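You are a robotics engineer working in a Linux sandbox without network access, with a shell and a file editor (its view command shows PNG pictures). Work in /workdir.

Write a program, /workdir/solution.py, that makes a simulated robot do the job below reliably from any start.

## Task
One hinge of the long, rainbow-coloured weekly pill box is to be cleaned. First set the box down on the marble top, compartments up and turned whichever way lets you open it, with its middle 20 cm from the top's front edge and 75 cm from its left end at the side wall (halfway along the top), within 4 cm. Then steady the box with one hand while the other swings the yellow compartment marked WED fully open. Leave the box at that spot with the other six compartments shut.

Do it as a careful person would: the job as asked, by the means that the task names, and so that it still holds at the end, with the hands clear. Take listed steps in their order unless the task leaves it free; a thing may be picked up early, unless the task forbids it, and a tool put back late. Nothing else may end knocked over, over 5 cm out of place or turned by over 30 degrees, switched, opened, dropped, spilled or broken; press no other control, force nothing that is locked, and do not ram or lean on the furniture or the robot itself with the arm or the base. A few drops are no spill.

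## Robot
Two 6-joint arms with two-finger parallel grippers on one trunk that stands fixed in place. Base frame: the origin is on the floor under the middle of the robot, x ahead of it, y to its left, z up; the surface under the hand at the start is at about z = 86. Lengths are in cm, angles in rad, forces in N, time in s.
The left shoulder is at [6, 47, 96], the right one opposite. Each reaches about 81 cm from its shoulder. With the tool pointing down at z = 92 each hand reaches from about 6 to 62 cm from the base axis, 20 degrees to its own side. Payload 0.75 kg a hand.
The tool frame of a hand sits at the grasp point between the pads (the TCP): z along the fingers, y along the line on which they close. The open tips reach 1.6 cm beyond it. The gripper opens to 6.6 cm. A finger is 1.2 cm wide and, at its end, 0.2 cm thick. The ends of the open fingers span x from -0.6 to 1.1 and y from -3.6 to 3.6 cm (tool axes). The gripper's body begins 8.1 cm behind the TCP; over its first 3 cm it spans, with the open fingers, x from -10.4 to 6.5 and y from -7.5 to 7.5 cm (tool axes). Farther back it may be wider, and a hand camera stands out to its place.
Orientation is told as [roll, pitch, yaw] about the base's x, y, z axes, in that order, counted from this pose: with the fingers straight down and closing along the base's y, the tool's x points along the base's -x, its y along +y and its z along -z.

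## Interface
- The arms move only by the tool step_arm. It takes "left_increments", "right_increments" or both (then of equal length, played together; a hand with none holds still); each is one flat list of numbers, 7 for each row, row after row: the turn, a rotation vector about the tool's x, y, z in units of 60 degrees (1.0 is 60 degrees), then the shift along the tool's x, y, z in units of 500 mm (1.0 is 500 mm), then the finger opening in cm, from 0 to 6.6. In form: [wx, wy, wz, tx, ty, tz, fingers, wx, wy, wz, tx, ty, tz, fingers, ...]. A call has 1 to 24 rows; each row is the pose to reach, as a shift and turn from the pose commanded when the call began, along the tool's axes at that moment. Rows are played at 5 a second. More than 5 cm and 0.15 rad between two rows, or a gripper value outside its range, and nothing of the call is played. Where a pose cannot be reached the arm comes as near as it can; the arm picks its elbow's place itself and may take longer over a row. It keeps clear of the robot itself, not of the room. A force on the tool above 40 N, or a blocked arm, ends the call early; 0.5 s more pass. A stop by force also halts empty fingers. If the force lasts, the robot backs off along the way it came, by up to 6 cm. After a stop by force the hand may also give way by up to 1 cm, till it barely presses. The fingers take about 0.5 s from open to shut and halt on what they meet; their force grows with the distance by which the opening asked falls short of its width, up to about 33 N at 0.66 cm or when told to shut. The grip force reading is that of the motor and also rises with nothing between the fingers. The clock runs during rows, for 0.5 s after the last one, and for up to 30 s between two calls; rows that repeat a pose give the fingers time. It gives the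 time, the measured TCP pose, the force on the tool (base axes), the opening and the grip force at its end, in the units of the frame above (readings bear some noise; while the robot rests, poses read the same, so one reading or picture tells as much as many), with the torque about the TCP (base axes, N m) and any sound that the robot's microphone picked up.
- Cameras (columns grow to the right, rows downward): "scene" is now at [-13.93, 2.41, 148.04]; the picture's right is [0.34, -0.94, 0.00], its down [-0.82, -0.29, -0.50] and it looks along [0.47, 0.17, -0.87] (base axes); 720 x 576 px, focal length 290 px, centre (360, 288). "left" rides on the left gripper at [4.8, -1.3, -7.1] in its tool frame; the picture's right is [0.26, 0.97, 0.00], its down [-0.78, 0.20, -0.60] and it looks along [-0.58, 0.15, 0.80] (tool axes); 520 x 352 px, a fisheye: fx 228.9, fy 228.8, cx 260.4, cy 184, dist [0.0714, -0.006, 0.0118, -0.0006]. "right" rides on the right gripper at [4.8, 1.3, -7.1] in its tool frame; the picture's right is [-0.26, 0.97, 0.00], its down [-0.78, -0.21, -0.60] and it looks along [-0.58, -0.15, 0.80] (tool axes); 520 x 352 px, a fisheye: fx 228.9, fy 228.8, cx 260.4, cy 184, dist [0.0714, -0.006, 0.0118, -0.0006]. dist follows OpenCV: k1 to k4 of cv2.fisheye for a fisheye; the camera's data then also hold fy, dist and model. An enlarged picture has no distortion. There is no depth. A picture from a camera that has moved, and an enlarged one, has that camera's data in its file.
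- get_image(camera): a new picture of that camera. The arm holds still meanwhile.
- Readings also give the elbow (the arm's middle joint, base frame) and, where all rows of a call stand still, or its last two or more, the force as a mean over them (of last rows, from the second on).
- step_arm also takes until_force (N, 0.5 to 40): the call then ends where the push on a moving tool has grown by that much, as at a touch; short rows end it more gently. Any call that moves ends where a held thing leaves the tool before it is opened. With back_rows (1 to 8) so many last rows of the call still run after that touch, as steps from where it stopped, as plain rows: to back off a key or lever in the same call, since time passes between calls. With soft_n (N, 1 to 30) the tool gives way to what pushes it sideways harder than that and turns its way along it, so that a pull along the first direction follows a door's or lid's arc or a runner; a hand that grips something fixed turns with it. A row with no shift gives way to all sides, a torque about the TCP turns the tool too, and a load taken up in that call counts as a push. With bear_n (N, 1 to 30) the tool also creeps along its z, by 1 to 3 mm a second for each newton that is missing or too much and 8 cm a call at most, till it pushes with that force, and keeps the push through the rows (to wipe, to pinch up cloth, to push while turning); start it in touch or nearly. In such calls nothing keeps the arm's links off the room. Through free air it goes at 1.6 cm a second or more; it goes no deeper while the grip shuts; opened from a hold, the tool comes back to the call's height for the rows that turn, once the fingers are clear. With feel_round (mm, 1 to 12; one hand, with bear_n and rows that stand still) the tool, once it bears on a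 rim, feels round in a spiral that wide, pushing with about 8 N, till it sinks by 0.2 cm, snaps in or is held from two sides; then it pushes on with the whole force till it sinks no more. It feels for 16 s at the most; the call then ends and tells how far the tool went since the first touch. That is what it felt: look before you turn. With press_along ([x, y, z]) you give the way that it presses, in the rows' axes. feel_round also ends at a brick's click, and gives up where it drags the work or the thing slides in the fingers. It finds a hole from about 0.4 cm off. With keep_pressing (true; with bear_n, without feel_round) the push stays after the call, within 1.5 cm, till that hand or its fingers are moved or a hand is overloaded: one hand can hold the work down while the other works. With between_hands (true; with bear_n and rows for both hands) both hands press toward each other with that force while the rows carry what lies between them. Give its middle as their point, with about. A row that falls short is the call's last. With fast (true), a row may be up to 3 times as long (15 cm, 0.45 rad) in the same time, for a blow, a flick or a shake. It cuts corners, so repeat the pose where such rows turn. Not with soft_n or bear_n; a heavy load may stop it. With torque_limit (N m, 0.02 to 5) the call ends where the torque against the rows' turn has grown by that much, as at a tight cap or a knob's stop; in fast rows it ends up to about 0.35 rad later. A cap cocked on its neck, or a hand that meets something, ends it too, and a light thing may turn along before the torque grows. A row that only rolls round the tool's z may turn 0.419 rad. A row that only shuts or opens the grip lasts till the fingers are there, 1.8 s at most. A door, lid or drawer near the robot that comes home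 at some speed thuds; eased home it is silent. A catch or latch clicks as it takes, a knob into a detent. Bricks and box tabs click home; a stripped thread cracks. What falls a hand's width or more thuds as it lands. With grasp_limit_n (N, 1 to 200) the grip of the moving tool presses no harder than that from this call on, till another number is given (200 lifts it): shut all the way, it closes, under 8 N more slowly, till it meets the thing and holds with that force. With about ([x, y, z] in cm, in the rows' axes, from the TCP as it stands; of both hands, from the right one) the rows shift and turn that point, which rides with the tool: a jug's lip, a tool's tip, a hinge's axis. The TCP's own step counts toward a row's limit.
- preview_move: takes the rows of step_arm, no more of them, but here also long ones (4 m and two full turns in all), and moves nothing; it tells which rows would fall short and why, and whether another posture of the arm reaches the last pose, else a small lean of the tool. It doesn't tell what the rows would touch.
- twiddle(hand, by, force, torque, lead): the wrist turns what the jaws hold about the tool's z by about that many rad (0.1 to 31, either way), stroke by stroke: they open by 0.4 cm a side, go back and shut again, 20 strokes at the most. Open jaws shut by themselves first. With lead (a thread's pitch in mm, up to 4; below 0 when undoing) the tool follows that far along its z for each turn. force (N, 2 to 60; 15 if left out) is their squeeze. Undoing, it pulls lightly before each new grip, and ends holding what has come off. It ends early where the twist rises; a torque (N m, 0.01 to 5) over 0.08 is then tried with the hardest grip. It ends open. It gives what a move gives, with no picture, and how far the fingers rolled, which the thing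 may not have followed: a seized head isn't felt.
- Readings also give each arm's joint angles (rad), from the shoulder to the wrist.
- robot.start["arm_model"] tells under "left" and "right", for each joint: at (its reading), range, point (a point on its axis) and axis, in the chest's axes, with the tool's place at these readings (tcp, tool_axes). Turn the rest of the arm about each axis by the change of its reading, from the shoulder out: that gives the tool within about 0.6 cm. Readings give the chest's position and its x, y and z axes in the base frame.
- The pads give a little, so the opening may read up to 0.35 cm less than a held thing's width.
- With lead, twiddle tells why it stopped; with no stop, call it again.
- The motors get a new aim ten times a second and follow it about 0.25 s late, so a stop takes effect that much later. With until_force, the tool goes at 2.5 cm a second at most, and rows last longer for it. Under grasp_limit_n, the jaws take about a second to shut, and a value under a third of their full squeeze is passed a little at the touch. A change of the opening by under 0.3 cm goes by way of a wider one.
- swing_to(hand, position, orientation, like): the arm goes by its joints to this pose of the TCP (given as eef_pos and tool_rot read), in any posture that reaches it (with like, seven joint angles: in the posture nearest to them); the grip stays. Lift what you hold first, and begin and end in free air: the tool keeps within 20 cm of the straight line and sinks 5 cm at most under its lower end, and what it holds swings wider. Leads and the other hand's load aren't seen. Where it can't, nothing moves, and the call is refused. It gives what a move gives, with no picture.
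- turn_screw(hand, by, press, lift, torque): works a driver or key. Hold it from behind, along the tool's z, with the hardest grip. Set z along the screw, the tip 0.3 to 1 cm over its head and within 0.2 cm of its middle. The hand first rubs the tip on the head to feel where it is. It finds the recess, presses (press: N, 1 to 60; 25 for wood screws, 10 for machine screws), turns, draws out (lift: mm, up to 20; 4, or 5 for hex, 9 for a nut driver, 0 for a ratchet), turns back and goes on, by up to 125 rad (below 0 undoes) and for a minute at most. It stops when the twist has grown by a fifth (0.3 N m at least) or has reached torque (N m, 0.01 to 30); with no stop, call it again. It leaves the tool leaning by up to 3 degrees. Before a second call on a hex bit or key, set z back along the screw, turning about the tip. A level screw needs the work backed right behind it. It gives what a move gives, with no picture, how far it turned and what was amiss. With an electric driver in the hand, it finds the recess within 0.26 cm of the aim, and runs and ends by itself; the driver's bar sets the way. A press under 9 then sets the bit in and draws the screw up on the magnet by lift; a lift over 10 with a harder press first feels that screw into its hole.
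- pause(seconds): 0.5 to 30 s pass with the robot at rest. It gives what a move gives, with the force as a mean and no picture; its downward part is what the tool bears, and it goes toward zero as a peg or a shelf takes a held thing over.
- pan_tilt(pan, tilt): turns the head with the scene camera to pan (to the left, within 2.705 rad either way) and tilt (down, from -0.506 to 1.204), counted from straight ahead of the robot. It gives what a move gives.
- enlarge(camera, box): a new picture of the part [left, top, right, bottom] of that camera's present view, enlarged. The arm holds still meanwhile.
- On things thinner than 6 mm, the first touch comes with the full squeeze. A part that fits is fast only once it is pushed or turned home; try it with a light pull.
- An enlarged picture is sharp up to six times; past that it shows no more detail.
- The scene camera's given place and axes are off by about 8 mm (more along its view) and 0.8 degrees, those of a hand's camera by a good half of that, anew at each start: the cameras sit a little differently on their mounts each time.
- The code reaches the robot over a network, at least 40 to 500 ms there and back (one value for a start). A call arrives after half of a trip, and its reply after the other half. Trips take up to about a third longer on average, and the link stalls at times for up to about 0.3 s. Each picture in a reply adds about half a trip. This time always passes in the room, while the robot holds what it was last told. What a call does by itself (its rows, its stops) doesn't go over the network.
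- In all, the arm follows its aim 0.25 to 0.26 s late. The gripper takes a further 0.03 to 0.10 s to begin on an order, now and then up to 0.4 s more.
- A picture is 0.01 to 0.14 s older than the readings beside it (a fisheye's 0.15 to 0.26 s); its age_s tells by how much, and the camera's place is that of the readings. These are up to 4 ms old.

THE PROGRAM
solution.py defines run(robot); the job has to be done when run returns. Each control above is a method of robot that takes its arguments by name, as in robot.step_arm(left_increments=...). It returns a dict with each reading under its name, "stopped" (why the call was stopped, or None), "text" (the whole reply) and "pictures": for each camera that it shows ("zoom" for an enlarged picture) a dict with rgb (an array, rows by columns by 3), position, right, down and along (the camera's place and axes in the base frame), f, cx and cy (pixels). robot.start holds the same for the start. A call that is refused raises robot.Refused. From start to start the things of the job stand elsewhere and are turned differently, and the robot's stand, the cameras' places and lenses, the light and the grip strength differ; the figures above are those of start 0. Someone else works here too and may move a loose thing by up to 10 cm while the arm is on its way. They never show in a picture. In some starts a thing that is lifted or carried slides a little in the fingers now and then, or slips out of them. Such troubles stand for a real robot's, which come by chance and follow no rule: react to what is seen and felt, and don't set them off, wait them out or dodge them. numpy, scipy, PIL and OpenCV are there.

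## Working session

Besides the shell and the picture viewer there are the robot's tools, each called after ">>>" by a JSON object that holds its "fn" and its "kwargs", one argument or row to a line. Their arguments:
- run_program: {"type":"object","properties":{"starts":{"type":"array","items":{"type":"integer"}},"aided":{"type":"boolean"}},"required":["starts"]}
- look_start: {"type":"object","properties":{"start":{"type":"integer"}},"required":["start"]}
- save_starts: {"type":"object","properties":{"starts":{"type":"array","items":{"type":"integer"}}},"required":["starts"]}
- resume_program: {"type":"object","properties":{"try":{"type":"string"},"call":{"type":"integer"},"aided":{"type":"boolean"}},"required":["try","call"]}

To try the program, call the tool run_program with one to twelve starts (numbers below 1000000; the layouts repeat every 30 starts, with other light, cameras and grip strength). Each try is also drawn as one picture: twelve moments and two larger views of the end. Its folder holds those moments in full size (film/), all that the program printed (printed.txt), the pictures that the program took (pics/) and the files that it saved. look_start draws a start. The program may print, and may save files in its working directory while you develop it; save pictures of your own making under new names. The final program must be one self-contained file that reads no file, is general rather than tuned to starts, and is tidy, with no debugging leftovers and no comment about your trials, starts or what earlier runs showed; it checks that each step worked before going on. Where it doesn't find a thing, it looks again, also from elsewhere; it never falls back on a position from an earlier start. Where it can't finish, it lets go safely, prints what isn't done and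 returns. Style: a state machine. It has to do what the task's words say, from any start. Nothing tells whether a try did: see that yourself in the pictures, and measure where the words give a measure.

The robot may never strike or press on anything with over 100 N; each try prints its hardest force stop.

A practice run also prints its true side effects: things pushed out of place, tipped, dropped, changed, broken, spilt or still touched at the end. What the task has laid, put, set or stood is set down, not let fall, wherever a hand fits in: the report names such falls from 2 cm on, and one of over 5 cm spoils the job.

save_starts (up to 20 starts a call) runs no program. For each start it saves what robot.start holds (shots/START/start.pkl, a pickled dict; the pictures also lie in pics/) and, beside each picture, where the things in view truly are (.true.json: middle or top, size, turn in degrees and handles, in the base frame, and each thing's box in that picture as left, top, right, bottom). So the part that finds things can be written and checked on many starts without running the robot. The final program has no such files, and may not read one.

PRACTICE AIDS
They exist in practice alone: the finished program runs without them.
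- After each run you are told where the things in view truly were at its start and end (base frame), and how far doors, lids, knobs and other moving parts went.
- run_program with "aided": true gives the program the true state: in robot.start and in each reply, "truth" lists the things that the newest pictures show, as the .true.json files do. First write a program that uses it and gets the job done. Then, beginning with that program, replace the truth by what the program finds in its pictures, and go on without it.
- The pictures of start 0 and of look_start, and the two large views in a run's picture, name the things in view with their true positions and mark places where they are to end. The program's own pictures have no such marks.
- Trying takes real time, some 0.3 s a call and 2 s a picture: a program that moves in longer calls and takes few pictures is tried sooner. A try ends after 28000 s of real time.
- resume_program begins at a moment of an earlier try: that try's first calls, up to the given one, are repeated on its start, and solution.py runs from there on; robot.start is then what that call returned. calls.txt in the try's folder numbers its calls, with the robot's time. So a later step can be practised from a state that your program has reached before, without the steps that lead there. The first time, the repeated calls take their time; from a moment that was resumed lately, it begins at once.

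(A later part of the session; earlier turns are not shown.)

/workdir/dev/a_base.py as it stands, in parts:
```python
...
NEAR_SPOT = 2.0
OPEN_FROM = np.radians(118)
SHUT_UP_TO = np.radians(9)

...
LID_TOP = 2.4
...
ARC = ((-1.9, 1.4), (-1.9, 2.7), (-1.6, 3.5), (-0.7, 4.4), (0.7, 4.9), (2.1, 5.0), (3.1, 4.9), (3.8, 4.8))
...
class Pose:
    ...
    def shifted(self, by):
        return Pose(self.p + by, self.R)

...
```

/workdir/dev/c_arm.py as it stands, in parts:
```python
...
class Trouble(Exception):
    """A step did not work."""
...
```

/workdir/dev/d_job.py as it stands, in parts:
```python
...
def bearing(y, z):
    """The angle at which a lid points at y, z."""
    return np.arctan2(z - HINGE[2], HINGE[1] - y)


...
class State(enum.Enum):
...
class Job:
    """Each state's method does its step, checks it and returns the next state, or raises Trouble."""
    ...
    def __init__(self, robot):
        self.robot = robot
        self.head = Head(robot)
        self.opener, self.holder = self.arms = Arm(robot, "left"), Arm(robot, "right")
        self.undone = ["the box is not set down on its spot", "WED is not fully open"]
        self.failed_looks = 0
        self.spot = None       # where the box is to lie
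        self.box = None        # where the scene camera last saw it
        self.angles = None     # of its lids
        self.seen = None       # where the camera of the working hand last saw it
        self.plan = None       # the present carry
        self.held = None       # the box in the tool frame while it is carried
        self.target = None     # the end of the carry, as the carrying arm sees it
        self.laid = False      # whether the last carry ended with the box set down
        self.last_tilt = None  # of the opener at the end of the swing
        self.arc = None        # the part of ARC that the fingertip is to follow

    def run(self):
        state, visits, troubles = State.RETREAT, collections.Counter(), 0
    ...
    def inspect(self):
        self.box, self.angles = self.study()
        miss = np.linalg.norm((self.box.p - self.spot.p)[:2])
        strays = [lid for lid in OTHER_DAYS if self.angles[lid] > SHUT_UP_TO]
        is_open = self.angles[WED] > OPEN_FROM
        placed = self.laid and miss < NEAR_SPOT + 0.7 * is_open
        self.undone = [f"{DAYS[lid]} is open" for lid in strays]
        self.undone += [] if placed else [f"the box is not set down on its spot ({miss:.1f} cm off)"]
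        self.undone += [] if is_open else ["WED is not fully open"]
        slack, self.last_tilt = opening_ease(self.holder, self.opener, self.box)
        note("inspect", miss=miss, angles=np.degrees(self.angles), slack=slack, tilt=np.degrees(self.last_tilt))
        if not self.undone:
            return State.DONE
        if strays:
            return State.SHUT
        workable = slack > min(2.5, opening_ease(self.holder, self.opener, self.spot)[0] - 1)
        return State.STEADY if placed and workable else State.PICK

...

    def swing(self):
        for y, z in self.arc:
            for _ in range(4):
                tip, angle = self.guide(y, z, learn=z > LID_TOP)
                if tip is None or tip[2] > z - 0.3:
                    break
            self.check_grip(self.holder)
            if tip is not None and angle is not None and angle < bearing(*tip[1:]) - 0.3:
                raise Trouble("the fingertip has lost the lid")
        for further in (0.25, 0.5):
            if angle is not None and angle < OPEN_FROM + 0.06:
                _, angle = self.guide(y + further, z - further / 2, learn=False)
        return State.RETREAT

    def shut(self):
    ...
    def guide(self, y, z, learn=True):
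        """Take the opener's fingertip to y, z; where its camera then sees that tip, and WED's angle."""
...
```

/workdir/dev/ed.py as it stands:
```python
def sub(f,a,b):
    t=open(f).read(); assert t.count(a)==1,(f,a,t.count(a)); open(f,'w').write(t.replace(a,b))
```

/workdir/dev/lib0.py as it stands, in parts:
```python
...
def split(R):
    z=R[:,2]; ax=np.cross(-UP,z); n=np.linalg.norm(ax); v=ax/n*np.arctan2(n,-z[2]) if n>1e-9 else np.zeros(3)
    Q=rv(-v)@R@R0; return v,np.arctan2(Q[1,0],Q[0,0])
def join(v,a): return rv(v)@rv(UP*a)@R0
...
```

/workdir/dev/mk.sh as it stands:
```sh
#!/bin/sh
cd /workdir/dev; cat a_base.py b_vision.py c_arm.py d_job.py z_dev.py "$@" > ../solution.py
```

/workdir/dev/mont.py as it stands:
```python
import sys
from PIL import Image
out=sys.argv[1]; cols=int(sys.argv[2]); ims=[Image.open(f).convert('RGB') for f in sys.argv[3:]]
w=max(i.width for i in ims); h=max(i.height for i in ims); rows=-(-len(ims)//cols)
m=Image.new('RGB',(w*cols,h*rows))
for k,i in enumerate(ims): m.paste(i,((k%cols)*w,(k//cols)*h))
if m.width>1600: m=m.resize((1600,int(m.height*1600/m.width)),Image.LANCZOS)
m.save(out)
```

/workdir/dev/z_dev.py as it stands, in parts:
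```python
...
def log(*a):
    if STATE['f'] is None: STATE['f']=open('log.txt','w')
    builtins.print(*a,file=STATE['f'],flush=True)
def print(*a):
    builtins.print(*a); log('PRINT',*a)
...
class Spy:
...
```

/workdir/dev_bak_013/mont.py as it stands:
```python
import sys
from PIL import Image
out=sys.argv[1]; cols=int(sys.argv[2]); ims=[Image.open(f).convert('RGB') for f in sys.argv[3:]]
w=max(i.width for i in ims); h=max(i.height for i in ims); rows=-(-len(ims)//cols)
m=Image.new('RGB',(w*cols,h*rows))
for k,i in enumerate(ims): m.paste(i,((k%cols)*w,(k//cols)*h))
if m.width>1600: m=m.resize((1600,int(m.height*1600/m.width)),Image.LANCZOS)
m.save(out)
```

View /workdir/runs/014_start13/film.png

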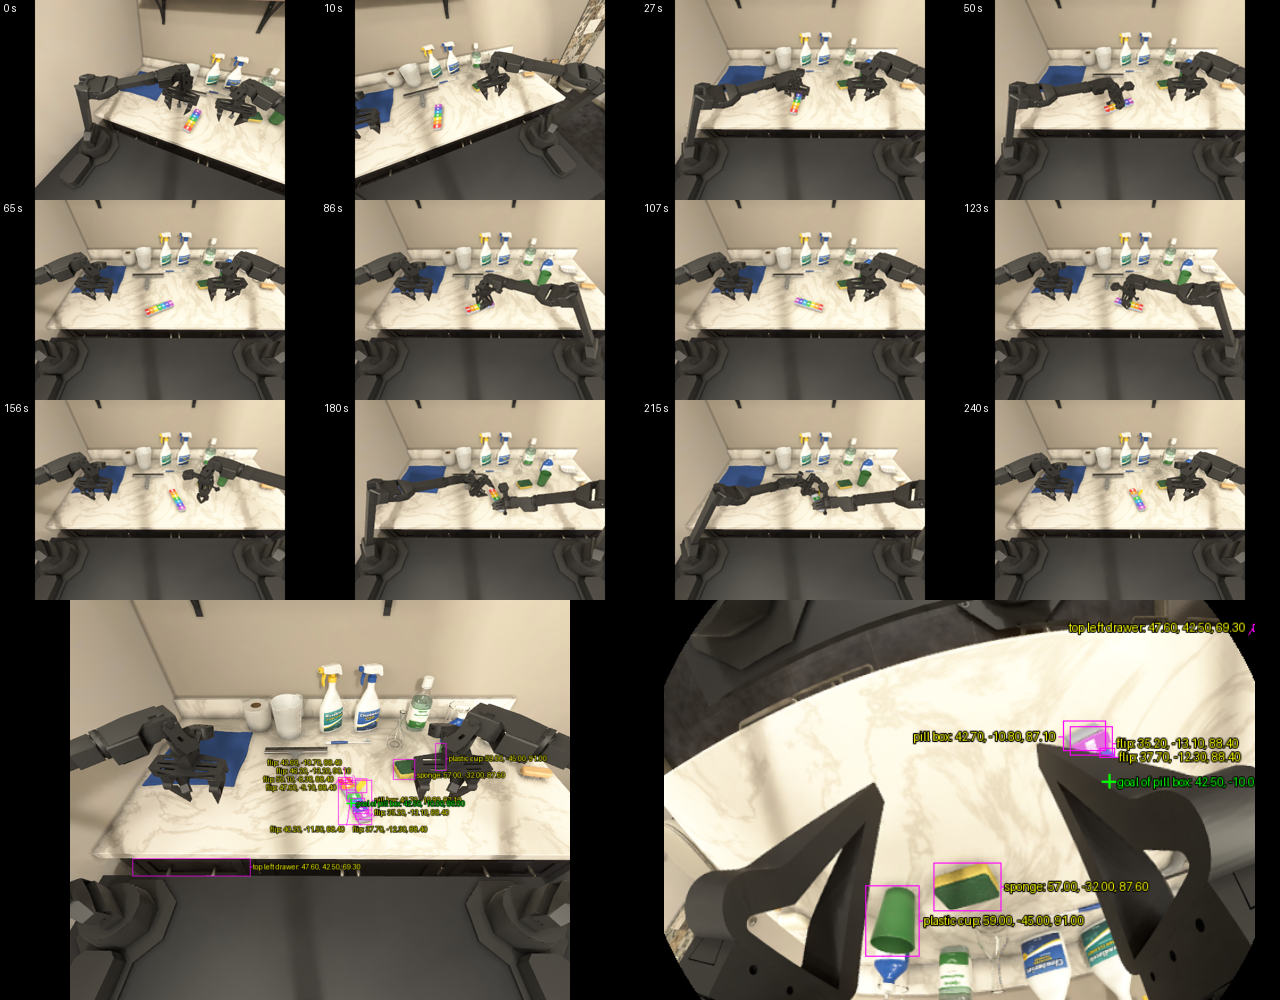

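```bash
cd /workdir/runs; echo 19; sed -n '/STATE STEADY/,$p' 014_start19/log.txt | grep -E "STATE|guide|angle lid=2|inspect" | cut -c1-150; echo 13;  sed -n '/STATE HOOK/,$p' 014_start13/log.txt | grep -E "STATE|guide|angle lid=2|inspect|play" | cut -c1-130 | head -50; cd ../dev; python3 mont.py /tmp/m.png 3 $(ls ../runs/014_start19/fit_*.jpg | sed -n '20,40p' | tail -n 1) $(ls ../runs/014_start13/fit_*.jpg | tail -n 1) $(ls ../runs/014_start19/fit_*.jpg | tail -n 1)
```

```text
19
STATE STEADY
STATE HOOK
  [60] angle lid=2 area=7.59 angle=0.5
  [60] guide want=[-4.5  3. ] tip=[-2.52 -4.48  3.13]
  [62] angle lid=2 area=4.74 angle=0.5
  [62] guide want=[-3.3  1.4] tip=[-2.73 -3.38  1.05]
  [64] angle lid=2 area=4.81 angle=0.5
  [64] guide want=[-3.3  1.4] tip=[-2.63 -3.24  1.27]
STATE SWING
  [66] angle lid=2 area=5.12 angle=0.5
  [66] guide want=[-1.9  1.4] tip=[-2.65 -2.13  1.44]
  [68] angle lid=2 area=7.83 angle=8.0
  [68] guide want=[-1.9  2.7] tip=[-2.66 -1.98  2.5 ]
  [70] angle lid=2 area=6.27 angle=24.5
  [70] guide want=[-1.6  3.5] tip=[-2.59 -1.47  3.68]
  [72] angle lid=2 area=1.42 angle=35.0
  [72] guide want=[-0.7  4.4] tip=[-2.74 -0.83  4.11]
  [74] angle lid=2 area=0.8 angle=66.5
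  [74] guide want=[0.7 4.9] tip=[-2.71  0.79  4.95]
  [76] angle lid=2 area=4.0 angle=92.0
  [76] guide want=[2.1 5. ] tip=[-2.66  2.09  4.97]
  [78] angle lid=2 area=4.44 angle=110.0
  [78] guide want=[3.1 4.9] tip=[-2.7   3.22  4.69]
  [80] angle lid=2 area=3.54 angle=117.5
  [80] guide want=[3.8 4.8] tip=[-2.46  3.8   5.01]
  [82] angle lid=2 area=3.26 angle=117.5
  [82] guide want=[4.05 4.68] tip=[-2.39  3.84  5.05]
  [84] angle lid=2 area=3.23 angle=119.0
  [84] guide want=[4.3  4.55] tip=[-2.39  3.86  5.01]
STATE RETREAT
STATE INSPECT
  [92] angle lid=2 area=7.77 angle=117.5
  [92] inspect miss=0.41 angles=[  2.    2.  117.5   0.5   0.5   0.5   0.5] slack=3.68 tilt=64.0
STATE STEADY
STATE HOOK
  [102] angle lid=2 area=8.19 angle=126.5
  [102] guide want=[-0.5  6.6] tip=[-2.39 -0.61  6.53]
  [104] angle lid=2 area=7.17 angle=122.0
  [104] guide want=[0.7 5. ] tip=[-2.32  0.8   5.1 ]
STATE SWING
  [106] angle lid=2 area=5.92 angle=119.0
  [106] guide want=[2.1 5. ] tip=[-2.64  2.1   5.16]
  [108] angle lid=2 area=4.61 angle=117.5
  [108] guide want=[3.1 4.9] tip=[-2.63  3.17  4.81]
  [110] angle lid=2 area=4.02 angle=120.5
  [110] guide want=[3.8 4.8] tip=[-2.62  3.77  4.91]
  [112] angle lid=2 area=3.87 angle=122.0
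  [112] guide want=[4.05 4.68] tip=[-2.57  3.8   4.97]
STATE RETREAT
STATE INSPECT
  [120] angle lid=2 area=7.86 angle=120.5
  [120] inspect miss=0.58 angles=[  2.    2.  120.5   0.5   0.5   0.5   0.5] slack=3.68 tilt=64.0
13
STATE HOOK
  [76] play left t=180.3 p [43.02 -5.09 95.74] F 17 w 6.57 0.0 slack 8.0 b 0.48 dj -0.00  
  [78] play left t=184.0 p [44.09 -6.06 92.67] F 16 w 6.57 0.0 slack 6.6 b 0.41 dj -0.00  
  [79] angle lid=2 area=7.91 angle=0.5
  [79] guide want=[-4.5  3. ] tip=[-2.08 -4.47  2.69]
  [80] play left t=187.0 p [45.   -6.85 91.2 ] F 18 w 6.57 0.0 slack 6.5 b 0.40 dj -0.00  
  [81] angle lid=2 area=7.94 angle=0.5
  [81] guide want=[-3.3  1.4] tip=[-2.66 -3.39  1.23]
STATE SWING
  [82] play left t=189.6 p [45.49 -8.12 91.27] F 22 w 6.58 0.0 slack 6.9 b 0.43 dj -0.00  
  [83] angle lid=2 area=8.41 angle=0.5
  [83] guide want=[-1.9  1.4] tip=[-2.65 -2.17  1.32]
  [84] play left t=192.3 p [45.45 -8.24 91.78] F 10 w 6.58 0.4 slack 6.9 b 0.46 dj -0.00  
  [85] angle lid=2 area=8.81 angle=-1.0
  [85] guide want=[-1.9  2.7] tip=[-2.59 -2.18  1.85]
  [86] play left t=195.0 p [45.58 -8.31 92.09] F 13 w 6.58 0.9 slack 6.8 b 0.46 dj -0.00  
  [87] angle lid=2 area=8.83 angle=0.5
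  [87] guide want=[-1.9  2.7] tip=[-2.66 -2.19  2.09]
  [88] play left t=197.6 p [45.63 -8.47 92.22] F 25 w 6.58 0.4 slack 6.6 b 0.48 dj -0.00  
  [89] angle lid=2 area=8.83 angle=2.0
  [89] guide want=[-1.9  2.7] tip=[-2.65 -2.18  2.19]
  [90] play left t=200.1 p [45.75 -8.64 92.24] F 27 w 6.58 0.5 slack 6.3 b 0.49 dj 0.00  
  [91] angle lid=2 area=8.81 angle=2.0
  [91] guide want=[-1.9  2.7] tip=[-2.62 -2.14  2.19]
  [92] play left t=202.8 p [45.95 -9.23 93.71] F 19 w 6.58 0.0 slack 5.8 b 0.51 dj -0.00  
  [93] angle lid=2 area=7.14 angle=26.0
  [93] guide want=[-1.6  3.5] tip=[-2.74 -1.23  3.68]
  [94] play left t=205.6 p [46.19 -9.55 93.97] F 26 w 6.58 0.0 slack 6.1 b 0.45 dj -0.00  
  [95] angle lid=2 area=3.94 angle=33.5
  [95] guide want=[-0.7  4.4] tip=[-2.91 -0.61  3.91]
  [96] play left t=208.1 p [45.86 -9.57 94.14] F 21 w 6.58 0.1 slack 6.2 b 0.45 dj -0.00  
  [97] angle lid=2 area=3.34 angle=36.5
  [97] guide want=[-0.7  4.4] tip=[-2.49 -0.66  4.12]
  [98] play left t=211.2 p [ 46.45 -10.45  95.28] F 12 w 6.58 0.0 slack 6.0 b 0.38 dj -0.00  
  [99] angle lid=2 area=0.9 angle=69.5
  [99] guide want=[0.7 4.9] tip=[-2.71  0.75  5.27]
  [100] play left t=214.4 p [ 46.74 -11.5   95.2 ] F 13 w 6.58 0.1 slack 5.5 b 0.36 dj -0.00  
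  [101] angle lid=2 area=3.89 angle=92.0
  [101] guide want=[2.1 5. ] tip=[-2.58  2.15  5.18]
  [102] play left t=217.0 p [ 46.99 -12.36  95.08] F 8 w 6.58 0.0 slack 4.8 b 0.32 dj -0.00  
  [103] angle lid=2 area=4.04 angle=113.0
  [103] guide want=[3.1 4.9] tip=[-2.47  3.29  5.12]
  [104] play left t=219.6 p [ 47.12 -12.79  94.69] F 13 w 6.59 0.2 slack 4.8 b 0.32 dj -0.00  
  [105] angle lid=2 area=3.63 angle=120.5
  [105] guide want=[3.8 4.8] tip=[-2.4   3.62  4.78]
  [106] play left t=222.1 p [ 47.28 -13.15  94.68] F 24 w 6.58 0.0 slack 5.1 b 0.34 dj -0.00  
  [107] angle lid=2 area=3.58 angle=122.0
  [107] guide want=[4.05 4.68] tip=[-2.4   3.63  4.77]
STATE RETREAT
  [108] play left t=225.6 p [45.12 -8.17 96.98] F 21 w 6.58 0.0 slack 5.6 b 0.36 dj -0.00  
```

```bash
cd /workdir/runs; python3 - <<'E'
import glob,re,numpy as np
for d in sorted(glob.glob('01[234]_start*')):
    t=open(d+'/log.txt').read()
    g=re.findall(r'angle lid=2 area=\S+ angle=(\S+)\n.*guide want=\[(.*?)\] tip=\[(.*?)\]',t)
    out=[]
    for a,w,p in g:
        w=np.array(w.split(),float);p=np.array(p.split(),float)
        if w[0]>3: out.append('%.1f:%s/%.0f'%(w[0],a,np.degrees(np.arctan2(p[2]-2.3,2.1-p[1]))))
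    ins=re.findall(r'inspect miss=\S+ angles=\[(.*?)\]',t)
    print(d,' '.join(out),'| scene',ins[-1].split()[2],'others max',max(float(x) for i in ins for k,x in enumerate(i.split()) if k!=2))
E
grep -n -B3 -A3 "slack 0.7" 014_start14/log.txt | cut -c1-170; grep -n "plan arm" 014_start14/log.txt
```

```text
012_start0 3.1:113.0/112 3.9:122.0/122 | scene 125. others max 0.5
012_start15 3.1:113.0/112 3.9:122.0/123 | scene 126.5 others max 0.5
013_start1 3.1:111.5/114 3.8:120.5/122 4.0:120.5/123 4.3:119.0/121 | scene 128. others max 0.5
013_start2 3.1:108.5/111 3.8:119.0/121 4.0:122.0/124 | scene 125. others max 0.5
013_start3 3.1:111.5/112 3.8:125.0/122 | scene 126.5 others max 0.5
013_start4 3.1:110.0/109 3.8:122.0/122 | scene 128. others max 0.5
013_start5 3.1:113.0/111 3.8:126.5/118 | scene 126.5 others max 0.5
013_start6 3.1:113.0/114 3.8:125.0/124 | scene 123.5 others max 0.5
013_start7 3.1:110.0/112 3.8:122.0/121 | scene 128. others max 0.5
013_start8 3.1:110.0/112 3.8:123.5/124 | scene 122. others max 0.5
013_start9 3.1:111.5/113 3.8:125.0/122 | scene 126.5 others max 0.5
014_start10 3.1:111.5/116 3.8:122.0/123 | scene 128. others max 0.5
014_start11 3.1:108.5/110 3.8:119.0/121 4.0:119.0/121 4.3:119.0/121 | scene 126.5 others max 2.0
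014_start12 3.1:111.5/111 3.8:119.0/121 4.0:123.5/123 | scene 128. others max 0.5
014_start13 3.1:113.0/113 3.8:120.5/122 4.0:122.0/122 | scene 126.5 others max 0.5
014_start14 3.1:113.0/114 3.8:125.0/123 | scene 123.5 others max 0.5
014_start16 3.8:126.5/121 | scene 126.5 others max 0.5
014_start17 3.1:111.5/110 3.8:123.5/121 | scene 126.5 others max 0.5
014_start18 3.1:107.0/108 3.8:122.0/121 | scene 126.5 others max 0.5
014_start19 3.1:110.0/115 3.8:117.5/122 4.0:117.5/122 4.3:119.0/123 3.1:117.5/113 3.8:120.5/123 4.0:122.0/122 | scene 120.5 others max 2.0
144-  [63] angle lid=2 area=5.12 angle=125.0
145-  [63] guide want=[3.8 4.8] tip=[-2.7   3.81  4.95]
146-STATE RETREAT
147:  [64] play left t=119.9 p [46.26 -8.23 98.24] F 15 w 6.6 0.2 slack 0.7 b 0.41 dj 0.00  
148-  [64] follow err=[-0.03 -0.06  0.65] leads=[[4, 8, 8, 13, -1, 9], [-1, -33, -9, -2, -5, -7]]
149-  [65] play left t=125.3 p [ 27.02  26.98 106.06] F 15 w 6.6 0.0 slack 11.2 b 1.54 dj -0.00  
150-  [65] follow err=[ 0.02 -0.02  0.06] leads=[[0, 8, 5, 13, 4, 4], [-1, -25, -9, 2, -5, -7]]
31:  [13] plan arm=right cost=1.76 grasp=[ 0.   -0.15  2.4 ] z=[-0.47  0.   -0.88] to=[47.19 -9.75 86.  ] yaw=-124.0
```

```bash
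cd /workdir/dev; python3 - <<'E'
from ed import sub
f='d_job.py'
sub('a_base.py','OPEN_FROM = np.radians(118)\n','OPEN_FROM = np.radians(119)\n')
sub(f,'''        is_open = self.angles[WED] > OPEN_FROM
''','''        is_open = self.angles[WED] > OPEN_FROM + (-0.14 if self.swung else 0.07)
''')
sub(f,'''        self.arc = None        # the part of ARC that the fingertip is to follow
''','''        self.arc = None        # the part of ARC that the fingertip is to follow
        self.swung = False     # whether the last swing took the lid all the way to its stop
''')
sub(f,'''    def swing(self):
        for y, z in self.arc:''','''    def swing(self):
        self.swung = False
        for y, z in self.arc:''')
sub(f,'''            if angle is not None and angle < OPEN_FROM + 0.06:
                _, angle = self.guide(y + further, z - further / 2, learn=False)
        return State.RETREAT
''','''            if angle is None or angle < OPEN_FROM + 0.05:
                tip, angle = self.guide(y + further, z - further / 2, learn=False)
        self.swung = tip is not None and max(bearing(*tip[1:]), angle or 0) > OPEN_FROM
        if not self.swung:
            raise Trouble("the lid was not seen to reach its stop")
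        return State.RETREAT
''')
E
cat > e7.py <<'E'

import os
def run(robot):
    global WED, OTHER_DAYS, ARC
    job=Job(Spy(robot)); s=int(os.getcwd().split('start')[-1]) if 'start' in os.getcwd() else -1
    log('cwd',os.getcwd(),s)
    b=[x for x in robot.start['truth'] if x['name']=='pill box'][0]; log(b)
    yaw=round(b['yaw'])
    def phase(w,others):
        global WED, OTHER_DAYS
        WED,OTHER_DAYS=w,others; job.swung=False; log('PHASE',w,others); job.run()
    if yaw==-135:
        phase(1,(0,2,3,4,5,6)); phase(2,(0,1,3,4,5,6))
    elif yaw==-118:
        phase(2,(0,1,3,4,5,6)); phase(3,(0,1,4,5,6)); phase(2,(0,1,3,4,5,6))
    else:
        real=Job.swing
        def part(self):
            for y,z in self.arc[:4]: self.guide(y,z,learn=z>LID_TOP); self.guide(y,z,learn=z>LID_TOP)
            Job.swing=real
            raise Trouble('test: part way')
        Job.swing=part
        phase(2,(0,1,3,4,5,6))
        job.spot=job.spot.shifted([0,4,0]); log('PHASE moved spot'); job.run()
E
sh mk.sh e7.py
```

```text
(no output)
```

>>> {"fn": "run_program", "kwargs": {
  "starts": [10,14,12],
  "aided": true
}}

```text
start 10: the program ran to its end; ended at 401 s after 203 calls; force stops 0; side effects: none; picture: runs/015_start10/film.png
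truly, at the start (base frame, cm): pill box middle [38.4, 1.4, 87.1], turned -135.0 degrees; marble top top [58.5, -10.0, 86.0], turned -90.0 degrees; flip middle [40.2, 3.3, 88.4], turned to -0.0 degrees (shut 0.0, open 125.0); flip middle [32.9, -4.1, 88.4], turned to -0.0 degrees (shut 0.0, open 125.0); flip middle [42.0, 5.2, 88.4], turned to -0.0 degrees (shut 0.0, open 125.0); flip middle [43.8, 7.0, 88.4], turned to -0.0 degrees (shut 0.0, open 125.0); flip middle [34.7, -2.2, 88.4], turned to -0.0 degrees (shut 0.0, open 125.0); flip middle [38.3, 1.5, 88.4], turned to -0.0 degrees (shut 0.0, open 125.0); flip middle [36.5, -0.4, 88.4], turned to -0.0 degrees (shut 0.0, open 125.0); sponge middle [57.0, -32.0, 87.6]; squeegee middle [62.0, 10.0, 87.2], turned -90.0 degrees; plastic cup middle [59.0, -45.0, 91.0], turned -90.0 degrees
truly, at the end (base frame, cm): pill box middle [43.0, -9.1, 87.1], turned -161.0 degrees; marble top top [58.5, -10.0, 86.0], turned -90.0 degrees; flip middle [46.5, -11.4, 90.1], turned to 125.0 degrees (shut 0.0, open 125.0); flip middle [35.6, -11.5, 88.4], turned to -0.0 degrees (shut 0.0, open 125.0); flip middle [38.0, -10.7, 88.4], turned to -0.0 degrees (shut 0.0, open 125.0); flip middle [40.5, -9.8, 88.4], turned to -0.0 degrees (shut 0.0, open 125.0); flip middle [42.9, -9.0, 88.4], turned to -0.0 degrees (shut 0.0, open 125.0); flip middle [47.9, -7.3, 88.4], turned to -0.0 degrees (shut 0.0, open 125.0); sponge middle [57.0, -32.0, 87.6]; flip middle [50.3, -6.4, 88.4], turned to -0.0 degrees (shut 0.0, open 125.0); plastic cup middle [59.0, -45.0, 91.0], turned -90.0 degrees; top left drawer middle [47.6, 42.5, 69.3], slid to -0.0 (shut 0.0, open 42.0)
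truly, parts that move: flip turns from 0 (shut) to 125 (open) degrees: -0 at the start, -0 to -0 on the way, -0 at the end; flip turns from 0 (shut) to 125 (open) degrees: -0 at the start, -0 to -0 on the way, -0 at the end; flip turns from 0 (shut) to 125 (open) degrees: -0 at the start, -0 to -0 on the way, -0 at the end; flip turns from 0 (shut) to 125 (open) degrees: -0 at the start, -0 to -0 on the way, -0 at the end; flip turns from 0 (shut) to 125 (open) degrees: -0 at the start, -0 to -0 on the way, -0 at the end; flip turns from 0 (shut) to 125 (open) degrees: -0 at the start, -0 to -0 on the way, -0 at the end; flip turns from 0 (shut) to 125 (open) degrees: -0 at the start, -0 to -0 on the way, -0 at the end; top left drawer slides from 0 (shut) to 420 (open) mm: -0 at the start, -0 to -0 on the way, -0 at the end
The box lies on its spot with WED fully open and the other lids shut.
Could not carry the box: the right fingers stand 1.6 cm apart and not on the box
The box lies on its spot with WED fully open and the other lids shut.

start 14: the program ran to its end; ended at 253 s after 134 calls; force stops 0; side effects: none; picture: runs/015_start14/film.png
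truly, at the start (base frame, cm): pill box middle [43.9, 3.4, 87.1], turned -118.0 degrees; marble top top [63.5, -10.0, 86.0], turned -90.0 degrees; flip middle [45.0, 5.7, 88.4], turned to -0.0 degrees (shut 0.0, open 125.0); flip middle [40.2, -3.5, 88.4], turned to -0.0 degrees (shut 0.0, open 125.0); flip middle [41.4, -1.2, 88.4], turned to -0.0 degrees (shut 0.0, open 125.0); flip middle [42.6, 1.1, 88.4], turned to -0.0 degrees (shut 0.0, open 125.0); flip middle [43.8, 3.4, 88.4], turned to -0.0 degrees (shut 0.0, open 125.0); flip middle [46.2, 8.0, 88.4], turned to -0.0 degrees (shut 0.0, open 125.0); flip middle [47.4, 10.4, 88.4], turned to -0.0 degrees (shut 0.0, open 125.0)
truly, at the end (base frame, cm): pill box middle [46.2, -8.3, 87.1], turned -125.0 degrees; marble top top [63.5, -10.0, 86.0], turned -90.0 degrees; flip middle [50.5, -8.1, 90.1], turned to 125.0 degrees (shut 0.0, open 125.0); flip middle [41.7, -14.6, 88.4], turned to -0.0 degrees (shut 0.0, open 125.0); flip middle [43.2, -12.5, 88.4], turned to -0.0 degrees (shut 0.0, open 125.0); flip middle [44.7, -10.3, 88.4], turned to -0.0 degrees (shut 0.0, open 125.0); flip middle [46.2, -8.2, 88.4], turned to -0.0 degrees (shut 0.0, open 125.0); flip middle [49.1, -3.9, 88.4], turned to -0.0 degrees (shut 0.0, open 125.0); flip middle [50.6, -1.8, 88.4], turned to -0.0 degrees (shut 0.0, open 125.0); sponge middle [62.0, -32.0, 87.6]; plastic cup middle [64.0, -45.0, 91.0], turned -90.0 degrees
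truly, parts that move: flip turns from 0 (shut) to 125 (open) degrees: -0 at the start, -0 to -0 on the way, -0 at the end; flip turns from 0 (shut) to 125 (open) degrees: -0 at the start, -0 to -0 on the way, -0 at the end; flip turns from 0 (shut) to 125 (open) degrees: -0 at the start, -0 to -0 on the way, -0 at the end; flip turns from 0 (shut) to 125 (open) degrees: -0 at the start, -0 to -0 on the way, -0 at the end; flip turns from 0 (shut) to 125 (open) degrees: -0 at the start, -0 to -0 on the way, -0 at the end; flip turns from 0 (shut) to 125 (open) degrees: -0 at the start, -0 to -0 on the way, -0 at the end; flip turns from 0 (shut) to 125 (open) degrees: -0 at the start, -0 to -0 on the way, -0 at the end; left cupboard door turns from 0 (shut) to 105 (open) degrees: 0 at the start, 0 to 0 on the way, 0 at the end
The box lies on its spot with WED fully open and the other lids shut.
The box lies on its spot with WED fully open and the other lids shut.
The box lies on its spot with WED fully open and the other lids shut.

start 12: the program ran to its end; ended at 215 s after 126 calls; force stops 0; side effects: none; picture: runs/015_start12/film.png
truly, at the start (base frame, cm): pill box middle [38.6, 5.6, 87.1], turned -151.0 degrees; marble top top [58.5, -10.0, 86.0], turned -90.0 degrees; flip middle [40.8, 7.0, 88.4], turned to -0.0 degrees (shut 0.0, open 125.0); flip middle [31.8, 1.8, 88.4], turned to -0.0 degrees (shut 0.0, open 125.0); flip middle [34.0, 3.1, 88.4], turned to -0.0 degrees (shut 0.0, open 125.0); flip middle [36.3, 4.4, 88.4], turned to -0.0 degrees (shut 0.0, open 125.0); flip middle [38.6, 5.7, 88.4], turned to -0.0 degrees (shut 0.0, open 125.0); flip middle [43.1, 8.2, 88.4], turned to -0.0 degrees (shut 0.0,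 open 125.0); flip middle [45.3, 9.5, 88.4], turned to -0.0 degrees (shut 0.0, open 125.0); sponge middle [57.0, -32.0, 87.6]; squeegee middle [62.0, 10.0, 87.2], turned -90.0 degrees; plastic cup middle [59.0, -45.0, 91.0], turned -90.0 degrees; toothbrush middle [74.5, -11.0, 86.8], turned -87.0 degrees
truly, at the end (base frame, cm): pill box middle [42.4, -6.1, 87.1], turned -163.0 degrees; marble top top [58.5, -10.0, 86.0], turned -90.0 degrees; flip middle [45.9, -8.5, 90.1], turned to 125.0 degrees (shut 0.0, open 125.0); flip middle [34.9, -8.3, 88.4], turned to -0.0 degrees (shut 0.0, open 125.0); flip middle [37.4, -7.5, 88.4], turned to -0.0 degrees (shut 0.0, open 125.0); flip middle [39.9, -6.8, 88.4], turned to -0.0 degrees (shut 0.0, open 125.0); flip middle [42.4, -6.0, 88.4], turned to -0.0 degrees (shut 0.0, open 125.0); sponge middle [57.0, -32.0, 87.6]; flip middle [47.3, -4.4, 88.4], turned to -0.0 degrees (shut 0.0, open 125.0); flip middle [49.8, -3.6, 88.4], turned to -0.0 degrees (shut 0.0, open 125.0); plastic cup middle [59.0, -45.0, 91.0], turned -90.0 degrees
truly, parts that move: flip turns from 0 (shut) to 125 (open) degrees: -0 at the start, -0 to -0 on the way, -0 at the end; flip turns from 0 (shut) to 125 (open) degrees: -0 at the start, -0 to -0 on the way, -0 at the end; flip turns from 0 (shut) to 125 (open) degrees: -0 at the start, -0 to -0 on the way, -0 at the end; flip turns from 0 (shut) to 125 (open) degrees: -0 at the start, -0 to -0 on the way, -0 at the end; flip turns from 0 (shut) to 125 (open) degrees: -0 at the start, -0 to -0 on the way, -0 at the end; flip turns from 0 (shut) to 125 (open) degrees: -0 at the start, -0 to -0 on the way, -0 at the end; flip turns from 0 (shut) to 125 (open) degrees: -0 at the start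, -0 to -0 on the way, -0 at the end; top left drawer slides from 0 (shut) to 420 (open) mm: -0 at the start, -0 to -0 on the way, -0 at the end
Could not swing the WED lid open: test: part way
The box lies on its spot with WED fully open and the other lids shut.
The box lies on its spot with WED fully open and the other lids shut.
```

```bash
cd /workdir/runs; for s in 10 14 12; do echo == $s; grep -E "PHASE|STATE (SHUT|PICK|STEADY)|inspect|PRINT|plan arm" 015_start$s/log.txt | cut -c1-170; done; echo; awk '/STATE SHUT/{f=1} /STATE RETREAT/{f=0} f' 015_start10/log.txt | grep -v follow | cut -c1-170; awk '/STATE SHUT/{f=1} /STATE RETREAT/{f=0} f' 015_start14/log.txt | grep -v follow| cut -c1-170; grep -B14 -A6 "1.6 cm apart" 015_start10/log.txt | cut -c1-170
```

```text
== 10
PHASE 1 (0, 2, 3, 4, 5, 6)
  [13] inspect miss=11.54 angles=[0.5 0.5 0.5 0.5 0.5 0.5 0.5] slack=0.24 tilt=52.0
STATE PICK
  [13] plan arm=right cost=0.47 grasp=[ 0.   -0.15  2.36] z=[-0.26  0.   -0.97] to=[42.57 -9.42 86.  ] yaw=-160.0
  [31] inspect miss=0.3 angles=[0.5 0.5 0.5 0.5 0.5 0.5 0.5] slack=5.88 tilt=70.0
STATE STEADY
  [73] inspect miss=0.67 angles=[  0.5 126.5   0.5   0.5   0.5   0.5   0.5] slack=5.83 tilt=70.0
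PRINT The box lies on its spot with WED fully open and the other lids shut.
PHASE 2 (0, 1, 3, 4, 5, 6)
  [76] inspect miss=0.67 angles=[  0.5 126.5   0.5   0.5   0.5   0.5   0.5] slack=5.54 tilt=64.0
STATE SHUT
  [93] inspect miss=5.39 angles=[  0.5 125.    0.5   0.5   0.5   0.5   0.5] slack=2.81 tilt=52.0
STATE SHUT
  [108] inspect miss=10.18 angles=[  0.5 114.5   0.5   0.5   0.5   0.5   0.5] slack=-0.09 tilt=70.0
STATE SHUT
  [124] inspect miss=10.43 angles=[0.5 0.5 0.5 0.5 0.5 0.5 0.5] slack=0.2 tilt=70.0
STATE PICK
  [124] plan arm=right cost=0.46 grasp=[ 0.   -0.15  2.36] z=[-0.26  0.   -0.97] to=[42.57 -9.42 86.  ] yaw=-160.0
PRINT Could not carry the box: the right fingers stand 1.6 cm apart and not on the box
  [141] inspect miss=1.16 angles=[0.5 0.5 0.5 0.5 0.5 0.5 0.5] slack=2.98 tilt=52.0
STATE PICK
  [141] plan arm=right cost=0.11 grasp=[ 0.   -0.15  2.2 ] z=[ 0.  0. -1.] to=[42.57 -9.42 86.  ] yaw=-160.0
  [159] inspect miss=0.41 angles=[0.5 0.5 0.5 0.5 0.5 0.5 0.5] slack=5.08 tilt=64.0
STATE STEADY
  [203] inspect miss=0.7 angles=[  0.5   0.5 126.5   0.5   0.5   0.5   0.5] slack=5.46 tilt=64.0
PRINT The box lies on its spot with WED fully open and the other lids shut.
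== 14
PHASE 2 (0, 1, 3, 4, 5, 6)
  [13] inspect miss=14.02 angles=[0.5 0.5 0.5 0.5 0.5 0.5 0.5] slack=0.16 tilt=70.0
STATE PICK
  [13] plan arm=right cost=1.76 grasp=[ 0.   -0.15  2.4 ] z=[-0.47  0.   -0.88] to=[47.19 -9.95 86.  ] yaw=-124.0
  [31] inspect miss=0.47 angles=[0.5 0.5 0.5 0.5 0.5 0.5 0.5] slack=4.17 tilt=64.0
STATE STEADY
  [71] inspect miss=0.73 angles=[  0.5   0.5 125.    0.5   0.5   0.5   0.5] slack=4.16 tilt=64.0
PRINT The box lies on its spot with WED fully open and the other lids shut.
PHASE 3 (0, 1, 4, 5, 6)
  [74] inspect miss=0.73 angles=[  0.5   0.5 125.    0.5   0.5   0.5   0.5] slack=3.17 tilt=64.0
STATE STEADY
  [116] inspect miss=1.06 angles=[  0.5   0.5 128.  125.    0.5   0.5   0.5] slack=2.95 tilt=64.0
PRINT The box lies on its spot with WED fully open and the other lids shut.
PHASE 2 (0, 1, 3, 4, 5, 6)
  [119] inspect miss=1.06 angles=[  0.5   0.5 128.  125.    0.5   0.5   0.5] slack=3.95 tilt=64.0
STATE SHUT
  [134] inspect miss=2.2 angles=[  0.5   0.5 123.5   0.5   0.5   0.5   0.5] slack=4.7 tilt=58.0
PRINT The box lies on its spot with WED fully open and the other lids shut.
== 12
PHASE 2 (0, 1, 3, 4, 5, 6)
  [13] inspect miss=16.1 angles=[0.5 0.5 0.5 0.5 0.5 0.5 0.5] slack=3.1 tilt=52.0
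STATE PICK
  [13] plan arm=right cost=1.62 grasp=[ 0.   -0.15  2.08] z=[-0.47  0.   -0.88] to=[ 41.81 -11.03  86.  ] yaw=-163.0
  [33] inspect miss=0.25 angles=[0.5 0.5 0.5 0.5 0.5 0.5 0.5] slack=5.77 tilt=70.0
STATE STEADY
PRINT Could not swing the WED lid open: test: part way
  [69] inspect miss=0.32 angles=[ 0.5  0.5 45.5  0.5  0.5  0.5  0.5] slack=5.66 tilt=70.0
STATE STEADY
  [103] inspect miss=0.76 angles=[  0.5   0.5 126.5   0.5   0.5   0.5   0.5] slack=5.68 tilt=70.0
PRINT The box lies on its spot with WED fully open and the other lids shut.
PHASE moved spot
  [106] inspect miss=3.29 angles=[  0.5   0.5 128.    0.5   0.5   0.5   0.5] slack=5.68 tilt=70.0
STATE PICK
  [106] plan arm=right cost=0.78 grasp=[ 2.6  -0.15  2.2 ] z=[ 0.  0. -1.] to=[41.81 -7.03 86.  ] yaw=-163.0
  [126] inspect miss=0.21 angles=[  0.5   0.5 126.5   0.5   0.5   0.5   0.5] slack=6.47 tilt=64.0
PRINT The box lies on its spot with WED fully open and the other lids shut.

STATE SHUT
  [77] play right t=139.3 p [ 37.64 -15.59 101.21] F 19 w 6.58 0.0 slack 12.9 b 1.25 dj 0.00  
  [78] play right t=143.5 p [45.   -7.75 97.55] F 23 w 6.58 0.0 slack 7.2 b 1.17 dj -0.00  
  [79] fit [43.27 -7.97 86.11] [  -0.1    3.6 -162.4] share 0.82 023456 ([42.8, -8.9, 87.1], -161.0, 0) [125.0]
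  [80] play right t=149.2 p [45.08 -7.55 97.59] F 14 w 0.38 0.0 slack 7.1 b 1.17 dj 0.00  
  [81] play right t=152.2 p [ 48.66 -12.85  95.23] F 24 w 0.38 0.2 slack 7.6 b 0.97 dj -0.00  
  [82] play right t=154.4 p [ 49.17 -12.93  92.07] F 7 w 0.38 0.0 slack 7.8 b 0.88 dj 0.00  
  [83] play right t=157.4 p [46.96 -6.51 92.07] F 25 w 0.37 0.2 slack 7.9 b 0.99 dj 0.00  
  [84] play right t=159.0 p [46.84 -5.6  91.05] F 6 w 0.37 0.1 slack 7.7 b 0.97 dj 0.00  
  [85] play right t=160.6 p [46.79 -5.59 89.87] F 9 w 0.4 0.1 slack 8.0 b 0.94 dj -0.00  
  [86] play right t=163.2 p [44.2  -6.4  95.57] F 22 w 0.39 0.1 slack 8.5 b 1.05 dj 0.00  
STATE SHUT
  [94] play right t=185.3 p [41.89 -2.06 97.61] F 27 w 6.6 0.0 slack 5.8 b 1.16 dj -0.00  
  [95] fit [40.36 -3.33 86.07] [   1.7    3.1 -135.2] share 0.96 02345 ([40.1, -4.5, 87.1], -134.0, 0) [124.6]
  [96] play right t=189.3 p [42.01 -1.92 97.67] F 6 w 0.4 0.1 slack 5.8 b 1.16 dj -0.00  
  [97] play right t=192.3 p [47.52 -4.57 96.1 ] F 25 w 0.4 0.1 slack 5.7 b 1.08 dj -0.00  
  [98] play right t=194.5 p [48.14 -4.35 92.89] F 9 w 0.4 0.1 slack 6.5 b 0.97 dj -0.00  
  [99] play right t=197.6 p [43.45 -0.17 92.06] F 26 w 0.38 0.2 slack 6.3 b 0.98 dj -0.00  
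  [100] play right t=199.2 p [42.93  1.06 91.5 ] F 16 w 0.37 0.1 slack 6.1 b 0.97 dj 0.00  
  [101] play right t=200.7 p [42.58  0.89 89.58] F 7 w 0.38 0.1 slack 6.5 b 0.93 dj -0.00  
  [102] play right t=203.3 p [40.42 -0.79 94.97] F 25 w 0.38 0.1 slack 7.2 b 1.04 dj -0.00  
STATE SHUT
  [109] play right t=220.6 p [35.87  0.19 97.29] F 23 w 6.57 0.1 slack 4.9 b 1.13 dj 0.00  
  [110] fit [35.81 -1.02 85.95] [   2.6    1.7 -108. ] share 0.94 023456 ([35.5, -1.9, 87.1], -106.0, 0) [116.4]
  [111] play right t=224.5 p [35.95  0.37 97.36] F 8 w 0.39 0.0 slack 4.8 b 1.13 dj 0.00  
  [112] play right t=227.6 p [42.62  1.05 95.69] F 30 w 0.39 0.0 slack 4.2 b 1.16 dj 0.00  
  [113] play right t=229.8 p [42.9   0.98 92.07] F 8 w 0.39 0.1 slack 5.2 b 1.05 dj -0.00  
  [114] play right t=232.8 p [36.46  3.11 91.06] F 28 w 0.39 0.1 slack 3.3 b 0.96 dj 0.00  
  [115] play right t=234.4 p [35.7   3.41 90.5 ] F 20 w 0.39 0.0 slack 2.9 b 0.92 dj 0.00  
  [116] play right t=236.0 p [35.88  3.54 90.2 ] F 14 w 0.39 0.1 slack 3.0 b 0.90 dj 0.00  
  [117] play right t=238.6 p [34.85  1.35 96.26] F 21 w 0.39 0.1 slack 3.1 b 1.00 dj 0.00  
STATE SHUT
  [120] play right t=224.0 p [ 46.55 -11.28  98.1 ] F 18 w 6.61 0.0 slack 8.9 b 1.09 dj -0.00  
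  [121] fit [48.22 -9.25 86.48] [  -1.4    1.4 -123.1] share 0.96 01456 ([48.2, -9.6, 87.1], -124.0, 0) [125.0, 125.0]
  [122] play right t=228.2 p [ 46.87 -11.21  98.1 ] F 2 w 0.18 0.0 slack 8.8 b 1.09 dj -0.00  
  [123] play right t=231.4 p [ 53.66 -13.31  95.73] F 25 w 0.18 0.0 slack 5.5 b 1.15 dj -0.00  
  [124] play right t=233.7 p [ 53.58 -13.32  92.08] F 8 w 0.18 0.0 slack 6.6 b 1.06 dj -0.00  
  [125] play right t=236.7 p [47.64 -9.41 91.28] F 23 w 0.18 0.0 slack 9.1 b 0.96 dj -0.00  
  [126] play right t=238.1 p [47.12 -9.05 91.13] F 24 w 0.18 0.2 slack 9.5 b 0.93 dj -0.00  
  [127] play right t=239.7 p [47.22 -8.76 90.7 ] F 13 w 0.18 0.1 slack 9.7 b 0.90 dj -0.00  
  [128] play right t=242.3 p [ 45.86 -11.02  96.52] F 17 w 0.18 0.1 slack 10.1 b 1.02 dj -0.00  
  [127] follow err=[0.02 0.01 0.05] leads=[[3, 8, 8, 3, -2, 7], [0, -28, -6, -2, -7, -1]]
  [128] fit [35.22 -0.75 86.06] [   2.9    2.6 -105.8] share 0.93 0123456 ([35.3, -1.7, 87.1], -105.0, 0) 
  [129] play right t=265.9 p [35.14 -0.65 88.65] F 12 w 6.61 0.1 slack 10.7 b 0.88 dj 0.00  
  [129] follow err=[0.21 0.13 0.24] leads=[[3, 8, 8, 5, -2, 7], [0, -28, -6, -2, -5, -5]]
  [130] play right t=268.3 p [35.09 -0.63 88.39] F 14 w 4.37 14.9 slack 10.7 b 0.88 dj -0.00  
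  [131] fit [35.17 -0.9  86.09] [   2.1    2.3 -105.8] share 0.86 012345 ([35.5, -1.7, 87.1], -105.0, 0) 
  [131] held p=[ 0.19 -0.01 -0.11] turn=[-0.82  0.48  0.31] clear=0.02
  [132] play right t=271.5 p [34.93 -0.8  90.28] F 10 w 4.37 14.7 slack 10.2 b 0.95 dj -0.00  
  [132] follow err=[-0.04 -0.08 -0.61] leads=[[3, 8, 8, 5, -2, 0], [0, -36, -7, -2, -5, -5]]
  [133] fit [35.   -1.08 87.95] [   1.7    1.8 -106.3] share 0.88 012345 ([35.4, -1.9, 89.0], -105.0, 1) 
  [133] held p=[ 0.19 -0.01 -0.1 ] turn=[-1.05  0.32  0.35] clear=1.89
STATE CARRY
  [134] play right t=276.7 p [42.02 -7.66 91.68] F 12 w 1.56 13.9 slack 10.1 b 1.03 dj 0.00  
  [134] follow err=[-0.26  0.55  0.81] leads=[[3, 17, 8, 5, -2, 5], [-6, -36, -3, -6, -5, -5]]
PRINT Could not carry the box: the right fingers stand 1.6 cm apart and not on the box
STATE RETREAT
  [135] play right t=278.1 p [42.05 -7.66 91.69] F 15 w 1.52 13.6 slack 10.1 b 1.03 dj 0.00  
  [136] play right t=279.9 p [42.32 -7.98 91.27] F 6 w 6.58 0.0 slack 10.1 b 1.03 dj -0.00  
  [137] play right t=282.3 p [40.34 -8.39 96.86] F 10 w 6.58 0.0 slack 9.7 b 1.16 dj -0.00  
  [137] follow err=[-0.18 -0.01 -0.12] leads=[[1, 17, 8, 7, 2, 5], [-6, -34, -9, -6, -5, -5]]
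  [138] play right t=286.1 p [ 27.04 -27.   106.12] F 16 w 6.58 0.0 slack 11.0 b 1.55 dj -0.00  
```

```bash
cd /workdir/dev; sed -n 130,137p ../runs/015_start10/calls.txt | cut -c1-120; cat > ../solution.py <<'E'
def run(robot):
    print(robot.start['right_gripper_width'], robot.start['right_eef_pos'], robot.start['right_finger_force'])
    r=robot.get_image(camera='right')
    r=robot.enlarge(camera='scene',box=[350,230,490,360])
    print([t for t in r['truth'] if t['name']=='pill box'])
E
```

```text
130 268.3 s step_arm
131 268.6 s enlarge
132 271.5 s step_arm
133 271.8 s enlarge
134 276.7 s step_arm
135 278.1 s step_arm
136 279.9 s step_arm
137 282.3 s step_arm
```

>>> {"fn": "resume_program", "kwargs": {
  "try": "015_start10",
  "call": 134,
  "aided": true
}}

```text
start 10: the program ran to its end; ended at 273 s after 2 calls; force stops 0; side effects: none; picture: runs/016_start10/film.png
truly, at the start (base frame, cm): pill box middle [38.4, 1.4, 87.1], turned -135.0 degrees; marble top top [58.5, -10.0, 86.0], turned -90.0 degrees; flip middle [40.2, 3.3, 88.4], turned to -0.0 degrees (shut 0.0, open 125.0); flip middle [32.9, -4.1, 88.4], turned to -0.0 degrees (shut 0.0, open 125.0); flip middle [42.0, 5.2, 88.4], turned to -0.0 degrees (shut 0.0, open 125.0); flip middle [43.8, 7.0, 88.4], turned to -0.0 degrees (shut 0.0, open 125.0); flip middle [34.7, -2.2, 88.4], turned to -0.0 degrees (shut 0.0, open 125.0); flip middle [38.3, 1.5, 88.4], turned to -0.0 degrees (shut 0.0, open 125.0); flip middle [36.5, -0.4, 88.4], turned to -0.0 degrees (shut 0.0, open 125.0); sponge middle [57.0, -32.0, 87.6]; squeegee middle [62.0, 10.0, 87.2], turned -90.0 degrees; plastic cup middle [59.0, -45.0, 91.0], turned -90.0 degrees
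truly, at the end (base frame, cm): pill box middle [39.4, -5.6, 87.1], turned -137.0 degrees; flip middle [41.2, -3.8, 88.4], turned to -0.0 degrees (shut 0.0, open 125.0); flip middle [39.3, -5.6, 88.4], turned to -0.0 degrees (shut 0.0, open 125.0); flip middle [37.4, -7.3, 88.4], turned to -0.0 degrees (shut 0.0, open 125.0); flip middle [35.5, -9.1, 88.4], turned to -0.0 degrees (shut 0.0, open 125.0); flip middle [43.1, -2.0, 88.4], turned to -0.0 degrees (shut 0.0, open 125.0); flip middle [33.6, -10.9, 88.4], turned to -0.0 degrees (shut 0.0, open 125.0); flip middle [45.0, -0.2, 88.4], turned to -0.0 degrees (shut 0.0, open 125.0); squeegee middle [62.0, 10.0, 87.2], turned -90.0 degrees; sponge middle [57.0, -32.0, 87.6]; toothbrush middle [74.5, -11.0, 86.8], turned -87.0 degrees; bud vase middle [73.0, -30.0, 93.5], turned -90.0 degrees; plastic cup middle [59.0, -45.0, 91.0], turned -90.0 degrees; glass spray middle [85.0, -4.0, 99.5], turned -55.0 degrees; top left drawer middle [47.6, 42.5, 69.3], slid to -0.0 (shut 0.0, open 42.0)
truly, parts that move: flip turns from 0 (shut) to 125 (open) degrees: -0 at the start, -0 to -0 on the way, -0 at the end; flip turns from 0 (shut) to 125 (open) degrees: -0 at the start, -0 to -0 on the way, -0 at the end; flip turns from 0 (shut) to 125 (open) degrees: -0 at the start, -0 to -0 on the way, -0 at the end; flip turns from 0 (shut) to 125 (open) degrees: -0 at the start, -0 to -0 on the way, -0 at the end; flip turns from 0 (shut) to 125 (open) degrees: -0 at the start, -0 to -0 on the way, -0 at the end; flip turns from 0 (shut) to 125 (open) degrees: -0 at the start, -0 to -0 on the way, -0 at the end; flip turns from 0 (shut) to 125 (open) degrees: -0 at the start, -0 to -0 on the way, -0 at the end; top left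 drawer slides from 0 (shut) to 420 (open) mm: -0 at the start, -0 to -0 on the way, -0 at the end
1.28 [40.28, -6.0, 90.73] 0.0
[{'name': 'pill box', 'centre': [39.4, -5.6, 87.1], 'size': [18.4, 4.2, 2.2], 'yaw': -137.0, 'tilt': 0, 'foot_top_z': [86.0, 88.2]}]
```

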